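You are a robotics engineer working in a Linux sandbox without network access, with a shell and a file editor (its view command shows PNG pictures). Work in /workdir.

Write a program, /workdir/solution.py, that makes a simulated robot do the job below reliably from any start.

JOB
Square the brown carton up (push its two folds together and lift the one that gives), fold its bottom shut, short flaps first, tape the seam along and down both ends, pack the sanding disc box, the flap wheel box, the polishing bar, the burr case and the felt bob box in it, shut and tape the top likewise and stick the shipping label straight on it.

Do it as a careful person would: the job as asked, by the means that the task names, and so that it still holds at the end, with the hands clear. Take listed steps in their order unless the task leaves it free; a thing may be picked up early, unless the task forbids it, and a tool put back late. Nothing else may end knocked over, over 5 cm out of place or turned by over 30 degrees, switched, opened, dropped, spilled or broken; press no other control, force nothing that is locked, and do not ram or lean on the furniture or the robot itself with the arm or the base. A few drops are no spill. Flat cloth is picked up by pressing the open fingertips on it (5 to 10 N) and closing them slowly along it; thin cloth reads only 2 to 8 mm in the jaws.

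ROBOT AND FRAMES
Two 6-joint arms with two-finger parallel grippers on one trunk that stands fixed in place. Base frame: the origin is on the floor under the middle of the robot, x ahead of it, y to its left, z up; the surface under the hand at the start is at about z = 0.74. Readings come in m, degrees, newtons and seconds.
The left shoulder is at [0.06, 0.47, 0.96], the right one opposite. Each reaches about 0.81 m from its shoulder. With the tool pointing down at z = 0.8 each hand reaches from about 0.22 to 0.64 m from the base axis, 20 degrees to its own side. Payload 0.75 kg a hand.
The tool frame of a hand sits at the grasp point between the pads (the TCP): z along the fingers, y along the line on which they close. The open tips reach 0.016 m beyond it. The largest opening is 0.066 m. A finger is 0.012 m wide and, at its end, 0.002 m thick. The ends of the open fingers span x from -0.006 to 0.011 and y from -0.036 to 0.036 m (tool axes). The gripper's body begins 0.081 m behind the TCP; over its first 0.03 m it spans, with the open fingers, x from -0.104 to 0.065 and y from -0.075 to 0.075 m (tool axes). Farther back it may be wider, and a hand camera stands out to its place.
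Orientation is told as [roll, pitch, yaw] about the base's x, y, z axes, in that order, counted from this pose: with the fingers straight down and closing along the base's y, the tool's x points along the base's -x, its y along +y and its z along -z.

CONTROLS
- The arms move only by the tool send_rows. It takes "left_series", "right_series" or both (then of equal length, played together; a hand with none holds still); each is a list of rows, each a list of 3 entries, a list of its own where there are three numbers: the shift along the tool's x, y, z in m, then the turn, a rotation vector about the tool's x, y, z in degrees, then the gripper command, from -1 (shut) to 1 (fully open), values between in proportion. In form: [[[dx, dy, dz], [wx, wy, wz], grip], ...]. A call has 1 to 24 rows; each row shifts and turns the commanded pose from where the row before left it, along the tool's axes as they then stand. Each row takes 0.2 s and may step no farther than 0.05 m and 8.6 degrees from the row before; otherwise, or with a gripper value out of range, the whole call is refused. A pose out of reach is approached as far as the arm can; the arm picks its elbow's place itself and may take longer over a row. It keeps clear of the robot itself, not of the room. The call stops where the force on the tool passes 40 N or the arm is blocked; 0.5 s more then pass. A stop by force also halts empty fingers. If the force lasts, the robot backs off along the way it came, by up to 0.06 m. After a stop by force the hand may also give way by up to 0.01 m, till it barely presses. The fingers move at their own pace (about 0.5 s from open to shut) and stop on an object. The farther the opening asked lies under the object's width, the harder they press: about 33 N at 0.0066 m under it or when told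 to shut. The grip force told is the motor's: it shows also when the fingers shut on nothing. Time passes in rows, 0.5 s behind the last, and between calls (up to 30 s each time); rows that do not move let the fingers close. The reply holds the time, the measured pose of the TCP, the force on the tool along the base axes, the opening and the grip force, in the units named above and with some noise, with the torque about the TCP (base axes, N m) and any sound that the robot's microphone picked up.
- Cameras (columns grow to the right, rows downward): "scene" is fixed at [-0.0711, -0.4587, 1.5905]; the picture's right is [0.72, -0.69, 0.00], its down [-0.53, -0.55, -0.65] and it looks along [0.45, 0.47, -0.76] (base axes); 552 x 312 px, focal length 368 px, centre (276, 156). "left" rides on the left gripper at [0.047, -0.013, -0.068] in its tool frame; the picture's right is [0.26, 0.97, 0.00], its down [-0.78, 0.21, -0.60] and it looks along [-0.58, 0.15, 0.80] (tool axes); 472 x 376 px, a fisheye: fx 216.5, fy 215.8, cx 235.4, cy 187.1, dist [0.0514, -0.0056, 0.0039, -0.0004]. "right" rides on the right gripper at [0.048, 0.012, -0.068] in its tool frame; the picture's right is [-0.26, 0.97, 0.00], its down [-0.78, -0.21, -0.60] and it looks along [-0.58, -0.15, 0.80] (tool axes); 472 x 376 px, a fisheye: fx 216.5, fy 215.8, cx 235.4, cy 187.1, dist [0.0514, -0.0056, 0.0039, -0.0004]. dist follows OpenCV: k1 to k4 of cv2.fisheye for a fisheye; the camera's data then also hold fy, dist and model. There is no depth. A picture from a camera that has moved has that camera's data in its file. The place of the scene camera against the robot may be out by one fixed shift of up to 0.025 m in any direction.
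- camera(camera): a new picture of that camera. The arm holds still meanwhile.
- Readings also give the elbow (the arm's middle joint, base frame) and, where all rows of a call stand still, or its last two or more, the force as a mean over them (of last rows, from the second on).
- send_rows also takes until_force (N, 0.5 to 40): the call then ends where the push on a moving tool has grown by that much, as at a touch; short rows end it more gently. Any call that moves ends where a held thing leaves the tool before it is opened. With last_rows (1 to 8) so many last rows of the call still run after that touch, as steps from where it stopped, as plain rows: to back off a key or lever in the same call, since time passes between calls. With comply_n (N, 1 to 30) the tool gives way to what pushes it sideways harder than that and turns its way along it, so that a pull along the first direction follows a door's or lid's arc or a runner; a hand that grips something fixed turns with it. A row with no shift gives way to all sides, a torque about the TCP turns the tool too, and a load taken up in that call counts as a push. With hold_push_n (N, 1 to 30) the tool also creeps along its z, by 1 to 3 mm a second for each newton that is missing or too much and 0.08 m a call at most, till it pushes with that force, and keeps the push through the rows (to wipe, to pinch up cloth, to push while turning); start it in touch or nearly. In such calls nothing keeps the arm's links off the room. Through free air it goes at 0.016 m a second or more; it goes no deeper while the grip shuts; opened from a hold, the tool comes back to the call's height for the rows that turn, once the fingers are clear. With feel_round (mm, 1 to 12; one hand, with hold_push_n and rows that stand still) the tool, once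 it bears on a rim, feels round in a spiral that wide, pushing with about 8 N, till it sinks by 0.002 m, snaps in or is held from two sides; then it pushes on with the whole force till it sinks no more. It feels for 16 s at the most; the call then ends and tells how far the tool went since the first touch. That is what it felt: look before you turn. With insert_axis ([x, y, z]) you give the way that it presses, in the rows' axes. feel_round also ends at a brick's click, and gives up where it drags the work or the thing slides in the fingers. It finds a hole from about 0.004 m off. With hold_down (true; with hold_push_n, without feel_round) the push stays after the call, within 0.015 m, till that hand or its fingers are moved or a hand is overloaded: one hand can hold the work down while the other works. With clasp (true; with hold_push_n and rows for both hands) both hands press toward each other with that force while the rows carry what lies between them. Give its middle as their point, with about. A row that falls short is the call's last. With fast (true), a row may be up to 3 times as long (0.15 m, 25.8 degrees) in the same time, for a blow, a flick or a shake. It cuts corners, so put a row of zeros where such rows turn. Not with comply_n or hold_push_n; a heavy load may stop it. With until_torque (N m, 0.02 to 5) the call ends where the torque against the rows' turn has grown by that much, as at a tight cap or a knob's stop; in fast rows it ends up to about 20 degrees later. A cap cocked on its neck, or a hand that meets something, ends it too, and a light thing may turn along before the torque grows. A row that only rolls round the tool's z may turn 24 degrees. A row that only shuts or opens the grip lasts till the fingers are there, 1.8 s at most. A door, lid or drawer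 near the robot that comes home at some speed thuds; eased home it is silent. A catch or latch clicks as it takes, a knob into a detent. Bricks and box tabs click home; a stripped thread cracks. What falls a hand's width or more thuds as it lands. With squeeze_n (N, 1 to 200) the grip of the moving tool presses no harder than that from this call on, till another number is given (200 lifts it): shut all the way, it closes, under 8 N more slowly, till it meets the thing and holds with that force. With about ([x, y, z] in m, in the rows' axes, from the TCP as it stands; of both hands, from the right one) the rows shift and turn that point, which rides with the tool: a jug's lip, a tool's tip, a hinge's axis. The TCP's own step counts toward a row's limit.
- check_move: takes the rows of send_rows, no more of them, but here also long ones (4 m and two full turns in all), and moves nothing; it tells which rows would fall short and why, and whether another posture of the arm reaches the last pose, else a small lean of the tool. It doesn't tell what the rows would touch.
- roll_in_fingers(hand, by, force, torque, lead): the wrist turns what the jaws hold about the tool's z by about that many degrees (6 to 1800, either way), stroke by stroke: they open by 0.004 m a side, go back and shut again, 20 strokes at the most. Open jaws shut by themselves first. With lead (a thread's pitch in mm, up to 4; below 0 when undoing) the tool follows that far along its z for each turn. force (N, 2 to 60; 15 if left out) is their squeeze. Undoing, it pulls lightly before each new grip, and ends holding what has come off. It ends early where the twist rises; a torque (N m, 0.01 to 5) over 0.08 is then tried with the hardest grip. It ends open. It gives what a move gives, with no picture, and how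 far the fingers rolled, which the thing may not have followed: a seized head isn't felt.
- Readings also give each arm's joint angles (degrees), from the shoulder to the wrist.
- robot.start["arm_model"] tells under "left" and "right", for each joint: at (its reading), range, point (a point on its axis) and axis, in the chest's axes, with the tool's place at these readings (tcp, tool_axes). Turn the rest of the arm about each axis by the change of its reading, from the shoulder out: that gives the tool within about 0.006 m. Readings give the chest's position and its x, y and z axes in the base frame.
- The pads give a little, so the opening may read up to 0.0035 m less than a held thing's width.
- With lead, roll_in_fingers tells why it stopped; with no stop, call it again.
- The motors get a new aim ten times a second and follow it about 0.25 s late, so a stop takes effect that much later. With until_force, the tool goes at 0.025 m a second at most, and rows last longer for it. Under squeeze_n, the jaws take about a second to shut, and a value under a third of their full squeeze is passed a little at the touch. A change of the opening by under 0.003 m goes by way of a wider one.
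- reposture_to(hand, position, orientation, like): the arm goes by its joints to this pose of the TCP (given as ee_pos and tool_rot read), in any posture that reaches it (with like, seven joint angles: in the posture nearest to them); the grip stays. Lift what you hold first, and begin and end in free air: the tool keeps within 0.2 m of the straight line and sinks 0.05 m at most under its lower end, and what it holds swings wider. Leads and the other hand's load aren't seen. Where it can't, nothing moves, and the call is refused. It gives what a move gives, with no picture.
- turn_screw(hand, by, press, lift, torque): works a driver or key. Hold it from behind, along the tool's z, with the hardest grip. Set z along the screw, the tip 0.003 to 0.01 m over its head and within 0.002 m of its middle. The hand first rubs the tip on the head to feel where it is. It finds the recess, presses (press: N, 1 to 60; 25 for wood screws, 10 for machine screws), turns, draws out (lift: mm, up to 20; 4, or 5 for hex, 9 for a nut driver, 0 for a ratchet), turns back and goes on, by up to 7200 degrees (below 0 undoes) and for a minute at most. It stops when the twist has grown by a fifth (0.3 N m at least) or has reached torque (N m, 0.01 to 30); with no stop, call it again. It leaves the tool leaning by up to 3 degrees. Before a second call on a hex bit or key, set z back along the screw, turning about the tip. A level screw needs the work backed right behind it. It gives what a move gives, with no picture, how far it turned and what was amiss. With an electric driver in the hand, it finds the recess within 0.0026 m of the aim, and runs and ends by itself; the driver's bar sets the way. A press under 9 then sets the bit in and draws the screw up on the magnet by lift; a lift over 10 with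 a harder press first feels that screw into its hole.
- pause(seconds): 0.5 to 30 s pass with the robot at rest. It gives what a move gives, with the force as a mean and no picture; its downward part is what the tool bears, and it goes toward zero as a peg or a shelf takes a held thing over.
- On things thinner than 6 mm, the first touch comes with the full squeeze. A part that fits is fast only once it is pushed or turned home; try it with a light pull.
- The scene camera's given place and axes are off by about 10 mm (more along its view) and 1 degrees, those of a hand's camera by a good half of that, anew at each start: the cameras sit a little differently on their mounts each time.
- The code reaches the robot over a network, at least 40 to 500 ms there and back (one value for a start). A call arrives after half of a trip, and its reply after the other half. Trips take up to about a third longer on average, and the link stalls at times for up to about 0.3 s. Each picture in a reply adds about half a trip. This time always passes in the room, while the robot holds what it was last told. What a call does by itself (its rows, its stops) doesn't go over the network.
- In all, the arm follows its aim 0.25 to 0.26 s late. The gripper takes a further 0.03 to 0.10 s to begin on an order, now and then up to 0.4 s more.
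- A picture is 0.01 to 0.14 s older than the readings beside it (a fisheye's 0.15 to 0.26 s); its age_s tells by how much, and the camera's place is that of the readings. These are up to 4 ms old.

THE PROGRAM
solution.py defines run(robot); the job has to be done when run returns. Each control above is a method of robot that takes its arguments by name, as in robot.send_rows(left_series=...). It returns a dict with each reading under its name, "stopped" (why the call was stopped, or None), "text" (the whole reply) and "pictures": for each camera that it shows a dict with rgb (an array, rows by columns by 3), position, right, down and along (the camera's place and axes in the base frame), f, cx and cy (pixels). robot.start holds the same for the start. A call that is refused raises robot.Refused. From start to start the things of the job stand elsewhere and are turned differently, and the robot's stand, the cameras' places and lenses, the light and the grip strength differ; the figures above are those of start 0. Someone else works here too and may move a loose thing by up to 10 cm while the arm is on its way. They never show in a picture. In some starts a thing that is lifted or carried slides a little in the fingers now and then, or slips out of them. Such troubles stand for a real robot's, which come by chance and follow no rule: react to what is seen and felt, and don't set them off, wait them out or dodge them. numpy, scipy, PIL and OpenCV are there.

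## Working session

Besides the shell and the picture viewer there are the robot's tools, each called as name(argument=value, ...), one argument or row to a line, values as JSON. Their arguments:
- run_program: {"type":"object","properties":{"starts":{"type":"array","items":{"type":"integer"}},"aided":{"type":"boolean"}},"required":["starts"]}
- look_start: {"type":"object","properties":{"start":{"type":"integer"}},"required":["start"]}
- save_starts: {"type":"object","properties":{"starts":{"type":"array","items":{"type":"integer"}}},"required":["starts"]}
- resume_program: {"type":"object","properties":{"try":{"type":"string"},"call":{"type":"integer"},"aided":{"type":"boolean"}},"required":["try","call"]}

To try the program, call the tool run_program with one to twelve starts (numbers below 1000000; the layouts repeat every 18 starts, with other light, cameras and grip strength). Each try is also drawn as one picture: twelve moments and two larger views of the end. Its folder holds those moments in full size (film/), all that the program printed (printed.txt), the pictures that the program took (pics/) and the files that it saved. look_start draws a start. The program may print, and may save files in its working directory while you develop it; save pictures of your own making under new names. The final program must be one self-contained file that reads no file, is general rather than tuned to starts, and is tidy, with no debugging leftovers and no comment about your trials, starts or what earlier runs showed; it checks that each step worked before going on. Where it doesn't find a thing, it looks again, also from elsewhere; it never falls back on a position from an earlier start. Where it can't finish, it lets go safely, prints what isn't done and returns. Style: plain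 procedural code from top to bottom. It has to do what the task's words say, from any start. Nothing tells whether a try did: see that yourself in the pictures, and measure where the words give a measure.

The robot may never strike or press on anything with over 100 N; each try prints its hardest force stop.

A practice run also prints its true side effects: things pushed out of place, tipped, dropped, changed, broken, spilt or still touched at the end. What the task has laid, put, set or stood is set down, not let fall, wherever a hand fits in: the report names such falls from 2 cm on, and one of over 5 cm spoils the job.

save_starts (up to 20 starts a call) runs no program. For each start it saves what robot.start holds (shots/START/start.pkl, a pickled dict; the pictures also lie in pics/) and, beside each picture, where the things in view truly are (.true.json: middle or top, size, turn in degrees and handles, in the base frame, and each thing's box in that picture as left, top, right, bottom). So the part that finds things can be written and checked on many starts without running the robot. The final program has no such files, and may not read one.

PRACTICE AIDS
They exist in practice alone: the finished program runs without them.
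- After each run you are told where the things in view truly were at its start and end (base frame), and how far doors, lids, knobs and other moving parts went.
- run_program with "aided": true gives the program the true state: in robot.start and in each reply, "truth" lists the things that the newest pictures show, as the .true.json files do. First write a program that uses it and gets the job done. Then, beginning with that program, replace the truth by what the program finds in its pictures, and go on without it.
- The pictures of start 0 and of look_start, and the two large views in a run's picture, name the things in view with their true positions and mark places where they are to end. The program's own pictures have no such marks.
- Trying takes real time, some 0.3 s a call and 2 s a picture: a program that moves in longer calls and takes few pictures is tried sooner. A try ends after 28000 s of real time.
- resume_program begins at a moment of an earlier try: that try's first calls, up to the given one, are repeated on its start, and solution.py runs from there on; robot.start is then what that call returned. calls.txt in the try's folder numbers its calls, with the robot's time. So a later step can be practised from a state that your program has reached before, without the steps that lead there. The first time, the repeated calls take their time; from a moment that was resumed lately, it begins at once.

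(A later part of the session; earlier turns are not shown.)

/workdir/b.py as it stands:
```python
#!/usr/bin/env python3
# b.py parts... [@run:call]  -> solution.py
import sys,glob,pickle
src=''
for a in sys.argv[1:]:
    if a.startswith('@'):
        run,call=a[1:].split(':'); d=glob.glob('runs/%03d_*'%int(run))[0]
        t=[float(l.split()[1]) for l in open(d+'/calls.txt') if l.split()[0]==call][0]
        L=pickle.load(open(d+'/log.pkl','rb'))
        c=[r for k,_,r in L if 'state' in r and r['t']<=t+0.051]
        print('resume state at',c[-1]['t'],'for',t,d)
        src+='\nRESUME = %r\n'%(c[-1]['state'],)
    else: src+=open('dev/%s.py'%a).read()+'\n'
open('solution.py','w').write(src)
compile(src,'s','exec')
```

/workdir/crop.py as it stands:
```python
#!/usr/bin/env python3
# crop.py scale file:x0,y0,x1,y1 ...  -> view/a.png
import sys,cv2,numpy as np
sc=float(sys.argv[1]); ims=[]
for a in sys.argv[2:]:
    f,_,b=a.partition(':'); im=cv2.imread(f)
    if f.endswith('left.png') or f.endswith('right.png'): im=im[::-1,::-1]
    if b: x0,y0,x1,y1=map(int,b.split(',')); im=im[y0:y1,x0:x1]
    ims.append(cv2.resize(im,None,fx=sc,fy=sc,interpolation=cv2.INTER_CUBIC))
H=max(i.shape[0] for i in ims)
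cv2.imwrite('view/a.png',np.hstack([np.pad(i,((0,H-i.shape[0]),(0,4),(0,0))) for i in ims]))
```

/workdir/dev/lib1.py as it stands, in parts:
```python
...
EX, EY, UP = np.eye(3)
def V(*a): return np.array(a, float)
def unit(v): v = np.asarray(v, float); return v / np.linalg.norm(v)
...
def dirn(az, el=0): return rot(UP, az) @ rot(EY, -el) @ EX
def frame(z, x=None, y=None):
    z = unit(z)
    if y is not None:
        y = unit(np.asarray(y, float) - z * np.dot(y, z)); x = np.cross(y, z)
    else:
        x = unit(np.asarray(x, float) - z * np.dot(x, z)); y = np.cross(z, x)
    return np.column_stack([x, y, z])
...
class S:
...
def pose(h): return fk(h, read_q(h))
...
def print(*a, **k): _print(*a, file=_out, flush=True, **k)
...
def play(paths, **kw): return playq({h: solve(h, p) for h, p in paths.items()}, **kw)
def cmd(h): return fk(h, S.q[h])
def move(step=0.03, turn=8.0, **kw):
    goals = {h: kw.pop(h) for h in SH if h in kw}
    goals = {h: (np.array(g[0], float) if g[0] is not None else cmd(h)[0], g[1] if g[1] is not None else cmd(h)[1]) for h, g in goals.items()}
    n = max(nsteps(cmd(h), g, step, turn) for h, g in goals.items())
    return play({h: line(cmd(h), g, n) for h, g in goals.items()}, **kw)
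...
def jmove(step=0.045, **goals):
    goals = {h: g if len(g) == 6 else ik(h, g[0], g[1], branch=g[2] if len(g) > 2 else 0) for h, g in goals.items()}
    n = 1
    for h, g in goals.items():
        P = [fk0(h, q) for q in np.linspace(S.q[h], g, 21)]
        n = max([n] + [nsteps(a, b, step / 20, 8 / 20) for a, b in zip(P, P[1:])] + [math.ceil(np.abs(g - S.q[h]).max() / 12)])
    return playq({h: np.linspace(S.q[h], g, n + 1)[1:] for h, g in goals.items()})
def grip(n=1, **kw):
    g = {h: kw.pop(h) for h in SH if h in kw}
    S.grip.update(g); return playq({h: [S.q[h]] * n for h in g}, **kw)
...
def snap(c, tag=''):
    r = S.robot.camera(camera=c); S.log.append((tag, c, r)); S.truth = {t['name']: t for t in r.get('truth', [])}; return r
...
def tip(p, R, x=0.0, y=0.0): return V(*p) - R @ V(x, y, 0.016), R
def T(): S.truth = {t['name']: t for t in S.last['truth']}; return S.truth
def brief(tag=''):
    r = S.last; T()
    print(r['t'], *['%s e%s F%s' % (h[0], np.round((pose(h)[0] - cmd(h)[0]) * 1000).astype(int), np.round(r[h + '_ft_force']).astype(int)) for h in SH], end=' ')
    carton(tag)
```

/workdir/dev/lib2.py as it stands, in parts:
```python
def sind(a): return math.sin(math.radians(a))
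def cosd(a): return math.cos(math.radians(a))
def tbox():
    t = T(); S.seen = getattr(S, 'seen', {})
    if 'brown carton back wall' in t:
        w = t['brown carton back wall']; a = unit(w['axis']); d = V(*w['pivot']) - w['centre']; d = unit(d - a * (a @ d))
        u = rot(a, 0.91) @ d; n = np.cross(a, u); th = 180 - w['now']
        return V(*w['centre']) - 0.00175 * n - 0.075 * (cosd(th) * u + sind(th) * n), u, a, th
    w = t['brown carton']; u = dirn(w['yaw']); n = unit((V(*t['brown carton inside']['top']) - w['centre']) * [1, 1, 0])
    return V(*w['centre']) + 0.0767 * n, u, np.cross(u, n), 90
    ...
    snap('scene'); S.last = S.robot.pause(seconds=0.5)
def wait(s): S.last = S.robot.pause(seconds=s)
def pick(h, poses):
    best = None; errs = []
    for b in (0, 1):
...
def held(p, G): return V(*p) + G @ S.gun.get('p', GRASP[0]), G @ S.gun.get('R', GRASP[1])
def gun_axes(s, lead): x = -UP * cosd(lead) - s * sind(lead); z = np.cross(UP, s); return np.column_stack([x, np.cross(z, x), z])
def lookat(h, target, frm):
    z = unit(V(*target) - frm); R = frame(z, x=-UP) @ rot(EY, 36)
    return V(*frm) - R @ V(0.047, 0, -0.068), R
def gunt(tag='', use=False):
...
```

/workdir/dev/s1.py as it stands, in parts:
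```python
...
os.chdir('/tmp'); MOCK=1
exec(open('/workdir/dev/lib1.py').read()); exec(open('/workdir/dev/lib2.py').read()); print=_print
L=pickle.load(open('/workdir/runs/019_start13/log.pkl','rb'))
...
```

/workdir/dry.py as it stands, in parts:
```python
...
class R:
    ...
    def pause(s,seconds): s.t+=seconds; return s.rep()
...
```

View /workdir/view/a.png

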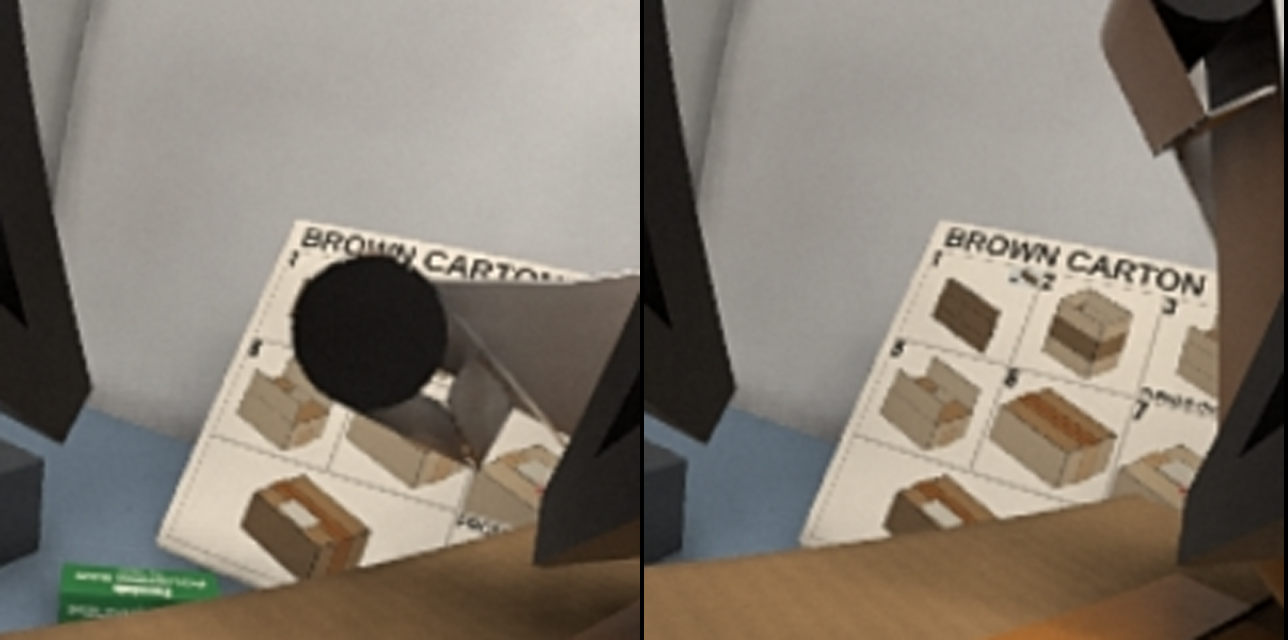

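```bash
cd /workdir && grep -n "297.6" runs/032*/calls.txt; python3 - <<'E'
s=open('dev/lib2.py').read()
s=s.replace("def wait(s): S.last = S.robot.pause(seconds=s)","def wait(s):\n    S.last = S.robot.pause(seconds=s)\n    if S.last.get('heard'): print('   wait heard', S.last['t'], S.last['heard'])")
open('dev/lib2.py','w').write(s)
E
cat > dev/e16.py <<'E'
def main():
    c, u = V(0.3421, -0.0119, 0.864), dirn(-28); v = np.cross(UP, u)
    def at(a, z, lead): return held(c + u * a + UP * z - 0.002 * v, gun_axes(-u, lead))
    for k in range(4): wait(0.5)
    move(right=at(0.1255, 0.02, -5), step=0.003); gunt(); wait(1)
    move(right=at(0.1255, 0.048, -3), step=0.003); gunt()
    play({'right': [at(0.1135 + 0.012 * cosd(k), 0.050 + 0.012 * sind(k), -3 + k * 10 / 90) for k in range(15, 91, 15)]}, push={'right': -4 * UP}); gunt()
    move(right=at(0.08, 0.062, 7), step=0.004); gunt()
    for k in range(3): wait(0.5)
    move(right=at(0.04, 0.062, 7), step=0.004); gunt(); brief(); snap('scene')
    move(left=(cmd('left')[0] + UP * 0.02, None), step=0.004, push={'left': 0 * u}); brief('left up')
    move(left=(cmd('left')[0] + UP * 0.02 - u * 0.06, None))
    S.grip['left'] = 1
    def side(a, out, up): return tip(c + a * u + (0.055 + out) * v + UP * (0.05 + up), frame(-v * cosd(35) - UP * sind(35), x=-UP), 0.0085)
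    jmove(left=pick('left', [side(-0.1, 0.06, 0.04)])); move(left=side(-0.03, 0.0, 0.02)); move(left=side(-0.03, 0, 0), step=0.005, push={'left': -8 * UP}); brief(); snap('left')
    move(right=at(-0.11, 0.062, 40), step=0.006); gunt(); brief(); snap('left'); snap('scene')
    play({'right': [at(-0.1135 - 0.012 * sind(k), 0.050 + 0.012 * cosd(k), 40 + k * 15 / 90) for k in range(15, 91, 15)]}, push={'right': 4 * u}); gunt(); brief()
    move(right=at(-0.1255, -0.025, 55), step=0.004); gunt(); brief(); snap('scene')
    for k in (1, 2, 3, 4):
        move(right=at(-0.1255 - 0.006 * k, -0.025 - 0.003 * k, 55 - 5 * k), step=0.01, push={'right': 0 * u}); gunt(); brief()
    move(right=at(-0.19, -0.02, 30)); move(right=at(-0.19, 0.1, 30), left=side(-0.03, 0.08, 0.05), push={'left': 0 * u}); snap('scene')
    jmove(left=pick('left', [lookat('left', c - u * 0.11 + UP * 0.02, c - u * 0.21 + v * 0.16 + UP * 0.04)])); brief(); snap('left')
E
./b.py lib1 lib2 e16 @32:133 && ./dry.py 32:133 | tail -4
```

```text
133:133 297.6 s send_rows
resume state at 297.6 for 297.6 runs/032_start13
               ^^^^^^^^^^^^^^^^^^^^^^^^^^^^^^^^^^^^^^^^^^^^^^^^^
RuntimeError: out of reach right [0.1152 0.1182 1.1529]

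 time 54.0
```

```bash
cd /workdir && sed -i 's/move(right=at(-0.19, -0.02, 30)); move(right=at(-0.19, 0.1, 30),/move(right=at(-0.18, -0.02, 25)); move(right=at(-0.18, 0.09, 5),/' dev/e16.py && ./b.py lib1 lib2 e16 @32:133 && ./dry.py 32:133 | tail -4
```

```text
resume state at 297.6 for 297.6 runs/032_start13
pick left [-83.   6. 109.  46.  48. -76.] [-30.  11. 111. -59.  70. 121.] [-30.  11. 111. -59.  70. 121.] [-30.  11. 111. -59.  70. 121.]
pick left [-27.  22.  93. -56.  76. 115.] [-48.  -1. 143. -94.  26. 128.] [-48.  -1. 143. -94.  26. 128.] [-48.  -1. 143. -94.  26. 128.]
 time 58.2
```

resume_program(
  try="032_start13",
  call=133,
  aided=true,
)

```text
start 13: the program ran to its end; ended at 364 s after 36 calls; force stops 0; side effects: to gun is still touched; picture: runs/035_start13/film.png
truly, at the start (base frame, m): brown carton middle [0.345, 0.15, 0.742], turned -90.0 degrees; sanding disc box middle [0.244, 0.519, 0.759], turned 133.0 degrees; brown carton inside top [0.303, 0.15, 0.818], turned -90.0 degrees; flap wheel box middle [0.354, 0.532, 0.758], turned -36.0 degrees; polishing bar middle [0.556, 0.234, 0.753], turned 130.0 degrees; burr case middle [0.271, -0.387, 0.751], turned 114.0 degrees; felt bob box middle [0.384, -0.366, 0.757], turned -19.0 degrees; shipping label middle [0.473, 0.395, 0.815], turned -90.0 degrees; brown carton back wall middle [0.345, 0.0, 0.751], turned to 178.0 degrees (shut 90.0, open 0.0); brown carton back top flap middle [0.431, 0.0, 0.751], turned to 0.0 degrees (shut 90.0, open 0.0); brown carton back bottom flap middle [0.259, 0.0, 0.751], turned to 0.0 degrees (shut 90.0, open 0.0); brown carton front top flap middle [0.431, 0.15, 0.742], turned to 0.0 degrees (shut 90.0, open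 0.0); brown carton left wall middle [0.345, 0.185, 0.748], turned to 2.0 degrees (shut 90.0, open 0.0); brown carton front bottom flap middle [0.259, 0.15, 0.742], turned to 0.0 degrees (shut 90.0, open 0.0); brown carton left top flap middle [0.428, 0.185, 0.748], turned to 0.0 degrees (shut 90.0, open 0.0); red tape gun middle [0.363, -0.215, 0.769], turned 0.0 degrees
truly, at the end (base frame, m): brown carton middle [0.303, -0.078, 0.864], turned -29.0 degrees; sanding disc box middle [0.244, 0.519, 0.759], turned 133.0 degrees; brown carton inside top [0.34, -0.01, 0.906], turned -29.0 degrees; flap wheel box middle [0.354, 0.532, 0.758], turned -36.0 degrees; burr case middle [0.271, -0.387, 0.751], turned 114.0 degrees; felt bob box middle [0.384, -0.366, 0.757], turned -19.0 degrees; red tape gun middle [0.206, 0.043, 1.102], turned -81.0 degrees; brown carton left wall middle [0.242, 0.043, 0.864], turned to 89.8 degrees (shut 90.0, open 0.0); brown carton left bottom flap middle [0.275, 0.025, 0.908], turned to 90.0 degrees (shut 90.0, open 0.0); brown carton left top flap middle [0.242, 0.043, 0.782], turned to -0.0 degrees (shut 90.0, open 0.0); brown carton back wall middle [0.377, 0.057, 0.864], turned to 90.2 degrees (shut 90.0, open 0.0); brown carton back bottom flap middle [0.359, 0.024, 0.912], turned to 90.3 degrees (shut 90.0, open 0.0); brown carton back top flap middle [0.377, 0.057, 0.778], turned to -0.4 degrees (shut 90.0, open 0.0); brown carton front bottom flap middle [0.321, -0.044, 0.912], turned to 90.3 degrees (shut 90.0, open 0.0); brown carton right bottom flap middle [0.405, -0.045, 0.908], turned to 90.0 degrees (shut 90.0, open 0.0); brown carton front top flap middle [0.303, -0.077, 0.778], turned to 1.3 degrees (shut 90.0, open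 0.0)
truly, parts that move: brown carton back wall turns from 90 (shut) to 0 (open) degrees: 178 at the start, 87.6 to 178 on the way, 90.2 at the end; brown carton back top flap turns from 90 (shut) to 0 (open) degrees: 0 at the start, -0.6 to 0.1 on the way, -0.4 at the end; brown carton back bottom flap turns from 90 (shut) to 0 (open) degrees: 0 at the start, -1.1 to 90.4 on the way, 90.3 at the end; brown carton front top flap turns from 90 (shut) to 0 (open) degrees: 0 at the start, 0 to 1.9 on the way, 1.3 at the end; brown carton left wall turns from 90 (shut) to 0 (open) degrees: 2 at the start, 2 to 92.4 on the way, 89.8 at the end; brown carton front bottom flap turns from 90 (shut) to 0 (open) degrees: 0 at the start, 0 to 90.4 on the way, 90.3 at the end; brown carton left top flap turns from 90 (shut) to 0 (open) degrees: 0 at the start, 0 to 0 on the way, -0 at the end; brown carton right bottom flap turns from 90 (shut) to 0 (open) degrees: 93.3 at the start, 87.2 to 93.3 on the way, 90 at the end
```

```bash
cd /workdir && R=$(ls -d runs/* | tail -1); cut -c1-140 $R/out.txt | sed 's/tilt.*e \[/e [/'; F=($R/pics/*_left.png); G=($R/pics/*_scene.png); ./crop.py 3 ${G[0]}:260,80,390,210 ${G[1]}:230,80,390,210 ${G[-1]}:220,80,390,220 ${F[-1]}:140,90,320,270
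```

```text
305.3  e [-2. -1.  8.] F [-2.1, -3.8, -6.9]
310.1  e [-5.  3.  6.] F [3.2, 0.7, -5.6]
312.2  e [ 2. -2. -8.] F [7.2, 5.2, -0.7]
314.9  e [ 0. -2. -2.] F [5.8, 6.1, 1.9]
321.7  e [ 0. -3. -3.] F [5.6, 6.8, 0.3]
321.7 l e[-1  2 -4] F[-2  2 17] r e[ 0 -3 -3] F[6 7 0]  bbf=90 fbf=90 lbf=90 lw=90 rbf=90 [([0.305, -0.078, 0.864], -29.0, 90)]
   >> 324.2 ['heard: rip']
324.2 l e[-1 -2  0] F[-1  1 -4] r e[ 0 -3 -2] F[4 4 1] left up bbf=89 fbf=89 lbf=90 lw=90 rbf=90 [([0.305, -0.078, 0.864], -29.0, 90)]
333.9 l e[-2  0  0] F[ 0 -1 17] r e[-1 -3  1] F[ 3  3 -2]  bbf=90 fbf=88 lbf=90 lw=90 rbf=90 [([0.305, -0.078, 0.864], -29.0, 90)]
   >> 340.0 ['heard: rip, rip, rip']
   >> 344.8 ['heard: rip, rip']
344.8  e [-5. -1. -8.] F [0.3, -8.6, -6.4]
344.8 l e[-2 -1  0] F[ 0  0 20] r e[-5 -1 -8] F[ 0 -9 -6]  bbf=90 fbf=90 lbf=90 lw=90 rbf=90 [([0.305, -0.078, 0.864], -29.0, 90)]
347.8  e [ 7. -4.  4.] F [1.0, -5.5, -3.8]
347.8 l e[-2 -1 -1] F[-1  1 19] r e[ 7 -4  4] F[ 1 -6 -4]  bbf=90 fbf=90 lbf=90 lw=90 rbf=90 rw=90 [([0.305, -0.078, 0.864], -29.0, 90)]
   >> 352.4 ['heard: rip, rip']
352.4  e [ 9. -2. 20.] F [-0.4, 2.0, 7.3]
352.4 l e[-2 -1 -1] F[-1  1 20] r e[ 9 -2 20] F[0 2 7]  bbf=90 fbf=90 lbf=90 lw=90 rbf=90 rw=90 [([0.305, -0.078, 0.864], -29.0, 90)]
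354.1  e [ 6. -1. 24.] F [-0.8, 7.9, 6.3]
354.1 l e[-2 -1 -1] F[ 0  0 20] r e[ 6 -1 24] F[-1  8  6]  bbf=90 fbf=90 lbf=90 lw=90 rbf=90 [([0.305, -0.078, 0.864], -29.0, 90)]
355.4  e [ 4. -1. 28.] F [-2.6, 7.3, 7.8]
355.4 l e[-2 -1 -1] F[ 0  0 20] r e[ 4 -1 28] F[-3  7  8]  bbf=90 fbf=90 lbf=90 lw=90 rbf=90 [([0.305, -0.078, 0.864], -29.0, 90)]
356.7  e [ 5. -1. 34.] F [-1.7, 7.2, 9.6]
356.7 l e[-2 -1  0] F[-1 -1 18] r e[ 5 -1 34] F[-2  7 10]  bbf=90 fbf=90 lbf=90 lw=90 rbf=90 [([0.305, -0.078, 0.864], -29.0, 90)]
357.9  e [ 3. -2. 39.] F [-1.5, 7.9, 11.6]
357.9 l e[-2 -1  0] F[ 1  0 19] r e[ 3 -2 39] F[-2  8 12]  bbf=90 fbf=90 lbf=90 lw=90 rbf=90 [([0.305, -0.078, 0.864], -29.0, 90)]
   >> 360.9 ['heard: snap']
363.5 l e[ 2 -2  1] F[ 3 -3 -2] r e[-2 -3  9] F[ 1  3 -6]  bbf=90 fbf=90 lbf=90 lw=90 rbf=90 [([0.303, -0.078, 0.864], -29.0, 90)]
```

View /workdir/view/a.png

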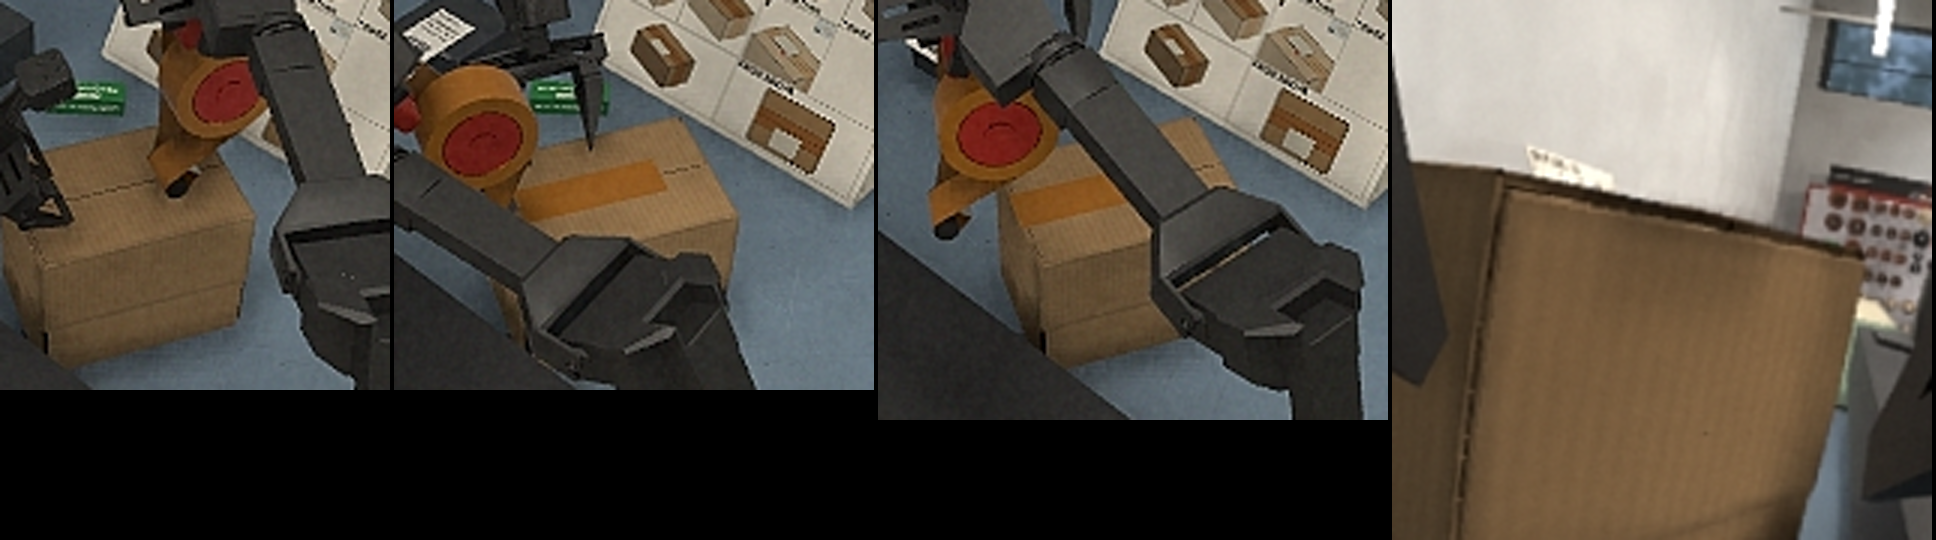

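```bash
cd /workdir && cat > dev/a9.py <<'E'
import pickle,glob,numpy as np,os,sys
os.chdir('/tmp'); exec(open('/workdir/dev/lib1.py').read()+open('/workdir/dev/lib2.py').read()); print=_print
for run in sys.argv[1:]:
  for k,us,r in pickle.load(open(glob.glob('/workdir/runs/%03d*/log.pkl'%int(run))[0],'rb')):
    if k!='rows' or 'R' not in r['state']['gun']: continue
    S.last=r; t=T()
    if 'red tape gun' not in t: continue
    c,u,a,th=tbox(); u=unit(u*[1,1,0]); B=np.column_stack([u,np.cross(UP,u),UP]); g=t['red tape gun']
    p,R=pose('right'); G=R@np.array(r['state']['gun']['R']).T
    d=unit(V(*g['centre'])-g['handles'][0]); d0=G@unit(V(0.093,0.017,0)); G=Rot.from_rotvec(np.cross(d0,d)).as_matrix()@G
    ro=B.T@(g['centre']+G@V(0.143,-0.0505,0)-c); x=B.T@G[:,0]; z=B.T@G[:,2]
    print(r['t'],(ro*1000).round(1),'lead %.1f'%np.degrees(np.arctan2(x[0],-x[2])),'axis u,z',np.degrees(z[[0,2]]).round(1),'F',(B.T@r['right_ft_force']).round(0),'M',(B.T@r['right_ft_torque']).round(2)[1],r.get('heard',''))
E
python3 dev/a9.py 32 35
```

```text
290.4 [ 264.9 -106.    49.9] lead 37.9 axis u,z [37.5 38.2] F [-2. -6. -6.] M 0.12 
294.4 [160.   -1.9  23.3] lead -0.4 axis u,z [ 1.2 -0.5] F [-3. -7. -6.] M 0.16 
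295.8 [137.6  -2.    4.2] lead -6.1 axis u,z [ 0.9 -0.9] F [ 0.  1. -2.] M 0.08 
297.6 [126.1  -3.6   2.2] lead -6.1 axis u,z [ 0.8 -0.9] F [ 8.  8. -2.] M -0.44 
300.7 [116.6  -0.3  55.1] lead -4.2 axis u,z [ 0.8 -1.2] F [ 1.  0. -8.] M -0.07 
302.7 [118.4  -6.9  54.8] lead 7.3 axis u,z [1.3 0.5] F [ 4.  9. -0.] M 0.11 
306.1 [43.3 -6.7 59.6] lead 7.6 axis u,z [0.7 0.2] F [1. 8. 1.] M 0.11 
309.0 [43.2 -6.3 61.7] lead 7.3 axis u,z [ 1.2 -0.4] F [1. 7. 1.] M 0.13 rip
310.5 [43.6 -6.2 62.6] lead 7.5 axis u,z [ 1.1 -0.4] F [2. 6. 0.] M 0.09 
314.6 [43.2 -6.3 62.7] lead 7.3 axis u,z [ 1.2 -0.4] F [1. 5. 0.] M 0.11 
320.7 [-29.2  -3.4  62.7] lead 27.0 axis u,z [ 0.8 -0.8] F [ 3. -4.  0.] M -0.25 rip, rip, rip
325.5 [-113.3   -4.6   60.7] lead 40.7 axis u,z [ 0.8 -0.5] F [ 4. -7. -5.] M 0.23 rip, rip
328.4 [-117.6   -5.8   61.3] lead 54.1 axis u,z [ 0.8 -0.7] F [ 7. -7. -6.] M 0.43 
331.8 [-125.4   -6.3    0.9] lead 53.9 axis u,z [ 0.3 -0.2] F [-1. -1. -1.] M 0.31 
333.7 [-122.7   -2.4   -0.5] lead 47.0 axis u,z [ 0.8 -0.8] F [-6.  7. -5.] M 0.19 
335.5 [-126.8   -5.    -4.7] lead 38.1 axis u,z [ 0.3 -0.3] F [-6.  7. -4.] M 0.17 
337.4 [-132.    -4.2   -8.1] lead 30.1 axis u,z [-0.3 -0.4] F [-5.  7. -4.] M 0.18 
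339.2 [-146.8   -0.7  -10.5] lead 21.6 axis u,z [-0.7 -0.5] F [-5.  7. -3.] M 0.15 
305.3 [125.3   1.4  28. ] lead -5.0 axis u,z [ 1.  -1.5] F [-0. -4. -7.] M -0.51 
310.1 [116.3   2.2  54.1] lead -4.2 axis u,z [ 0.5 -1.2] F [ 2.  2. -6.] M -0.13 
312.2 [117.6  -4.1  53.9] lead 7.1 axis u,z [0.7 0.5] F [ 4.  8. -1.] M 0.07 
314.9 [84.  -3.9 59.6] lead 7.6 axis u,z [0.6 0.1] F [2. 8. 2.] M 0.14 
321.7 [44.6 -4.9 59.6] lead 7.6 axis u,z [0.8 0.2] F [2. 9. 0.] M 0.15 
324.2 [45.9 -5.3 60.6] lead 7.6 axis u,z [1.1 0.2] F [1. 6. 1.] M 0.13 rip
325.6 [44.2 -6.4 61.7] lead 7.3 axis u,z [1.  0.4] F [1. 6. 0.] M 0.15 
330.6 [45.5 -5.8 62.5] lead 7.8 axis u,z [1.2 0.2] F [ 0.  5. -0.] M 0.14 
332.2 [45.5 -5.8 62.5] lead 7.8 axis u,z [1.2 0.2] F [ 0.  5. -1.] M 0.16 
333.9 [44.3 -4.6 62.7] lead 7.3 axis u,z [ 1.3 -0.3] F [ 1.  4. -2.] M 0.14 
340.0 [-33.6  -4.5  60.4] lead 26.2 axis u,z [ 1.1 -0.2] F [ 3. -5. -1.] M -0.18 rip, rip, rip
344.8 [-114.4   -7.    57. ] lead 40.0 axis u,z [ 0.9 -0. ] F [ 4. -7. -6.] M 0.37 rip, rip
347.8 [-111.    -3.9   63.6] lead 57.5 axis u,z [ 0.4 -0.4] F [ 4. -4. -4.] M 0.4 
352.4 [-74.2  -5.7  61.2] lead 75.9 axis u,z [-0.5  1.7] F [-1.  2.  7.] M -1.39 rip, rip
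354.1 [-78.8  -7.6  59.6] lead 71.0 axis u,z [-1.  1.] F [-5.  7.  6.] M -1.65 
355.4 [-77.8  -7.1  60.2] lead 67.3 axis u,z [-0.4  1.1] F [-6.  5.  8.] M -1.86 
356.7 [-77.1  -6.9  59.8] lead 62.8 axis u,z [-0.3  1.1] F [-5.  5. 10.] M -1.99 
357.9 [-76.6  -5.2  59.1] lead 59.0 axis u,z [0.5 0.9] F [-5.  6. 12.] M -2.03 
359.1 [-94.4  -8.4  58.3] lead 48.4 axis u,z [-0.5  0.9] F [2. 0. 7.] M -1.68 
360.9 [-188.6  -30.5   91.4] lead 2.5 axis u,z [-0.4  4.6] F [ 0.  2. -6.] M 0.1 snap
363.5 [-188.3  -26.8   93.5] lead 2.2 axis u,z [-0.7  4.1] F [-1.  3. -6.] M 0.09 
```

```bash
cd /workdir && P=runs/033_start13/pics; ./crop.py 4 $P/200_left.png:200,80,310,250 $P/211_left.png:200,80,310,250 $(ls runs/034_start13/pics/*_scene.png | tail -1):230,90,380,230 && python3 -c "
import cv2,numpy as np
a=cv2.imread('view/a.png')/255.; cv2.imwrite('view/a.png',np.clip(a**.7*1.25,0,1)*255)"
```

```text
[ WARN:0@0.116] global loadsave.cpp:1063 imwrite_ Unsupported depth image for selected encoder is fallbacked to CV_8U.
```

View /workdir/view/a.png

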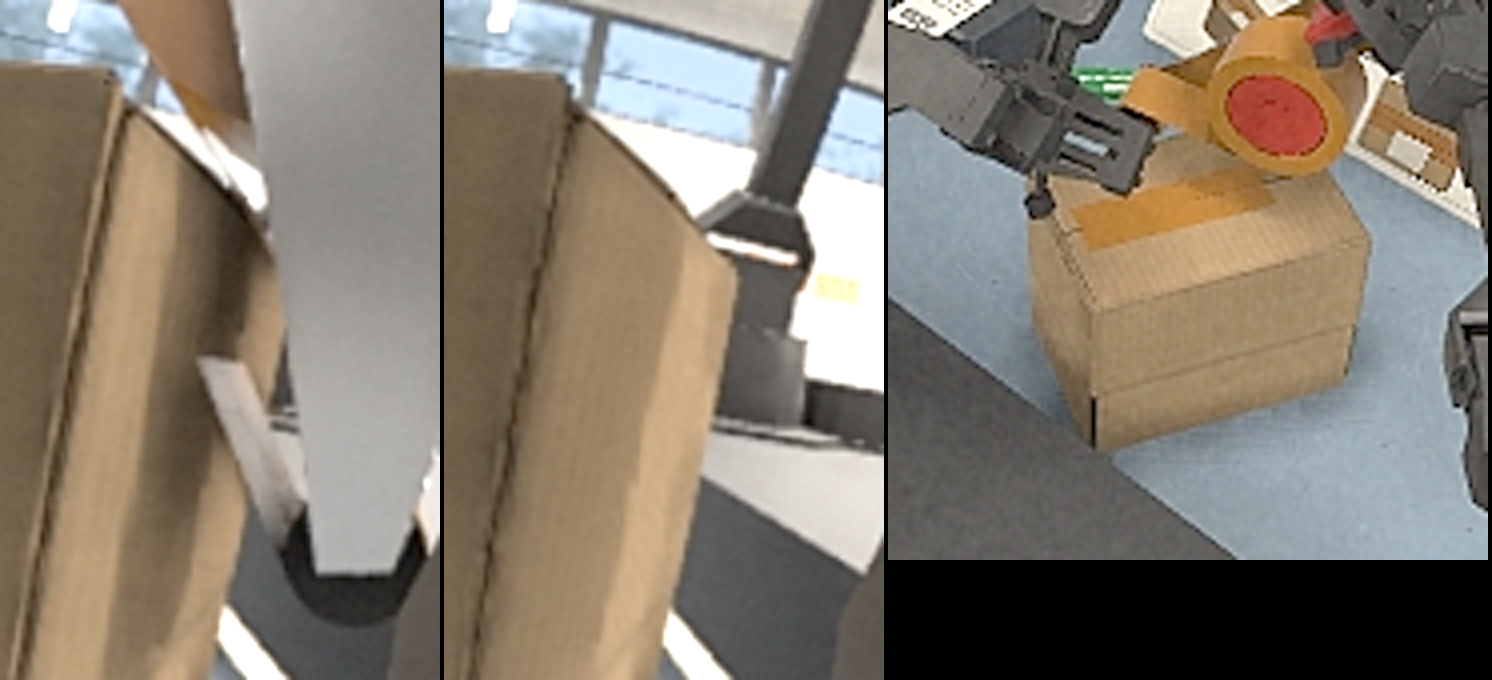

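```bash
cd /workdir; grep -h -B1 -A1 heard runs/02[012]*/out.txt | cut -c1-150 | head -20
cat > dev/e16.py <<'E'
def main():
    c, u = V(0.3421, -0.0119, 0.864), dirn(-28); v = np.cross(UP, u)
    def at(a, z, lead): return held(c + u * a + UP * z - 0.002 * v, gun_axes(-u, lead))
    move(left=(None, None), push={'left': -12 * UP})
    for k, f in enumerate((4, 5, 6, 7, 8, 10)):
        move(right=at(0.1255, 0.0 + 0.002 * k, -6), step=0.0005, push={'right': -f * u}); brief(f)
    snap('scene')
E
./b.py lib1 lib2 e16 @32:133 && ./dry.py 32:133 | tail -2
```

```text
278.6  tilt 47.4 swing -0.4 [-0.197  0.032 -0.009] 0.0218 e [ 1. -1. -7.] F [5.7, 3.7, -4.3]
   >> 282.7 ['heard: rip']
282.7  tilt 47.7 swing -0.5 [-0.197  0.032 -0.008] 0.0218 e [-1. -0. -4.] F [-2.5, -3.9, -3.6]
--
   >> 286.2 ['heard: snap, rip']
286.2 l e[-1  0 -8] F[ 1  1 -2] r e[-1  0 -3] F[-2 -4 -4] left up bbf=90 fbf=90 lbf=90 lw=90 rbf=90 [([0.334, -0.036, 0.864], -44.0, 90)]
287.4 l e[ 1 -1 -7] F[ 3 -6 -1] r e[-1  0 -3] F[-2 -4 -3] left up bbf=90 fbf=90 lbf=90 lw=90 rbf=90 [([0.334, -0.036, 0.864], -44.0, 90)]
   >> 290.0 ['heard: rip']
290.0 l e[-7 -4 -1] F[-15  10   3] r e[ 17 -14  -3] F[ 8 -8 -5]  bbf=90 fbf=90 lbf=90 lw=90 rbf=90 rw=90 [([0.334, -0.036, 0.864], -44.0, 90)]
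resume state at 297.6 for 297.6 runs/032_start13
 time 12.5
```

resume_program(
  try="032_start13",
  call=133,
  aided=true,
)

```text
start 13: the program ran to its end; ended at 310 s after 8 calls; force stops 0; side effects: to carton back bottom is still touched; to carton front bottom is still touched; to gun is still touched; picture: runs/036_start13/film.png
truly, at the start (base frame, m): brown carton middle [0.345, 0.15, 0.742], turned -90.0 degrees; sanding disc box middle [0.244, 0.519, 0.759], turned 133.0 degrees; brown carton inside top [0.303, 0.15, 0.818], turned -90.0 degrees; flap wheel box middle [0.354, 0.532, 0.758], turned -36.0 degrees; polishing bar middle [0.556, 0.234, 0.753], turned 130.0 degrees; burr case middle [0.271, -0.387, 0.751], turned 114.0 degrees; felt bob box middle [0.384, -0.366, 0.757], turned -19.0 degrees; shipping label middle [0.473, 0.395, 0.815], turned -90.0 degrees; brown carton back wall middle [0.345, 0.0, 0.751], turned to 178.0 degrees (shut 90.0, open 0.0); brown carton back top flap middle [0.431, 0.0, 0.751], turned to 0.0 degrees (shut 90.0, open 0.0); brown carton back bottom flap middle [0.259, 0.0, 0.751], turned to 0.0 degrees (shut 90.0, open 0.0); brown carton front top flap middle [0.431, 0.15, 0.742], turned to 0.0 degrees (shut 90.0, open 0.0); brown carton left wall middle [0.345, 0.185, 0.748], turned to 2.0 degrees (shut 90.0, open 0.0); brown carton front bottom flap middle [0.259, 0.15, 0.742], turned to 0.0 degrees (shut 90.0, open 0.0); brown carton left top flap middle [0.428, 0.185, 0.748], turned to 0.0 degrees (shut 90.0, open 0.0); red tape gun middle [0.363, -0.215, 0.769], turned 0.0 degrees
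truly, at the end (base frame, m): brown carton middle [0.305, -0.078, 0.864], turned -29.0 degrees; sanding disc box middle [0.244, 0.519, 0.759], turned 133.0 degrees; brown carton inside top [0.342, -0.011, 0.906], turned -29.0 degrees; flap wheel box middle [0.354, 0.532, 0.758], turned -36.0 degrees; polishing bar middle [0.556, 0.234, 0.753], turned 130.0 degrees; burr case middle [0.271, -0.387, 0.751], turned 114.0 degrees; felt bob box middle [0.384, -0.366, 0.757], turned -19.0 degrees; shipping label middle [0.473, 0.395, 0.815], turned -90.0 degrees; brown carton left bottom flap middle [0.277, 0.025, 0.908], turned to 90.0 degrees (shut 90.0, open 0.0); brown carton left wall middle [0.244, 0.043, 0.864], turned to 89.9 degrees (shut 90.0, open 0.0); red tape gun middle [0.503, -0.095, 1.014], turned 171.0 degrees; brown carton front bottom flap middle [0.323, -0.045, 0.912], turned to 90.3 degrees (shut 90.0, open 0.0); brown carton back bottom flap middle [0.361, 0.023, 0.912], turned to 90.3 degrees (shut 90.0, open 0.0); brown carton back wall middle [0.379, 0.057, 0.864], turned to 90.1 degrees (shut 90.0, open 0.0); brown carton right bottom flap middle [0.407, -0.046, 0.908], turned to 90.0 degrees (shut 90.0, open 0.0); brown carton left top flap middle [0.244, 0.043, 0.781], turned to -0.0 degrees (shut 90.0, open 0.0)
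truly, parts that move: brown carton back wall turns from 90 (shut) to 0 (open) degrees: 178 at the start, 90.1 to 178 on the way, 90.1 at the end; brown carton back top flap turns from 90 (shut) to 0 (open) degrees: 0 at the start, 0 to 0 on the way, 0 at the end; brown carton back bottom flap turns from 90 (shut) to 0 (open) degrees: 0 at the start, 0 to 90.3 on the way, 90.3 at the end; brown carton front top flap turns from 90 (shut) to 0 (open) degrees: 0 at the start, 0 to 0 on the way, 0 at the end; brown carton left wall turns from 90 (shut) to 0 (open) degrees: 2 at the start, 2 to 89.9 on the way, 89.9 at the end; brown carton front bottom flap turns from 90 (shut) to 0 (open) degrees: 0 at the start, 0 to 90.3 on the way, 90.3 at the end; brown carton left top flap turns from 90 (shut) to 0 (open) degrees: 0 at the start, 0 to 0 on the way, -0 at the end; brown carton left bottom flap turns from 90 (shut) to 0 (open) degrees: 90 at the start, 90 to 90 on the way, 90 at the end
```

```bash
cd /workdir && sed -i 's/V(0.143,/V(0.1405,/' dev/a9.py && python3 dev/a9.py 36; tail -2 runs/036*/out.txt
```

```text
298.7 [125.2  -3.8   4.7] lead -6.1 axis u,z [ 0.3 -0.9] F [ 8.  8. -2.] M -0.39 
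300.7 [127.3   0.3   6.2] lead -4.7 axis u,z [ 0.3 -1. ] F [ 1. -5. -5.] M -0.59 
302.5 [125.7   1.4   7.1] lead -4.7 axis u,z [ 0.5 -1. ] F [ 4. -1. -3.] M -0.67 
304.3 [126.1   3.7   6.6] lead -4.2 axis u,z [ 0.8 -1.3] F [ 2. -6. -6.] M -0.79 
306.1 [127.3   3.7   6.9] lead -2.5 axis u,z [ 0.5 -0.8] F [-0. -7. -6.] M -0.81 rip
307.9 [126.1   5.8   8.2] lead -2.8 axis u,z [ 0.6 -1.3] F [ 3. -5. -7.] M -0.99 
309.5 [125.9   4.   10.7] lead -2.4 axis u,z [ 0.3 -0.3] F [ 4. -2. -5.] M -1.27 
307.9 l e[-1  2 -5] F[ 0  0 22] r e[-8  8  1] F[ 0 -6 -7] 8 bbf=90 fbf=90 lbf=90 lw=90 rbf=90 [([0.305, -0.078, 0.864], -29.0, 90)]
309.5 l e[-2  2 -5] F[-2  0 22] r e[-10  10   2] F[ 3 -4 -5] 10 bbf=90 fbf=90 lbf=90 lw=90 rbf=90 [([0.305, -0.078, 0.864], -29.0, 90)]
```

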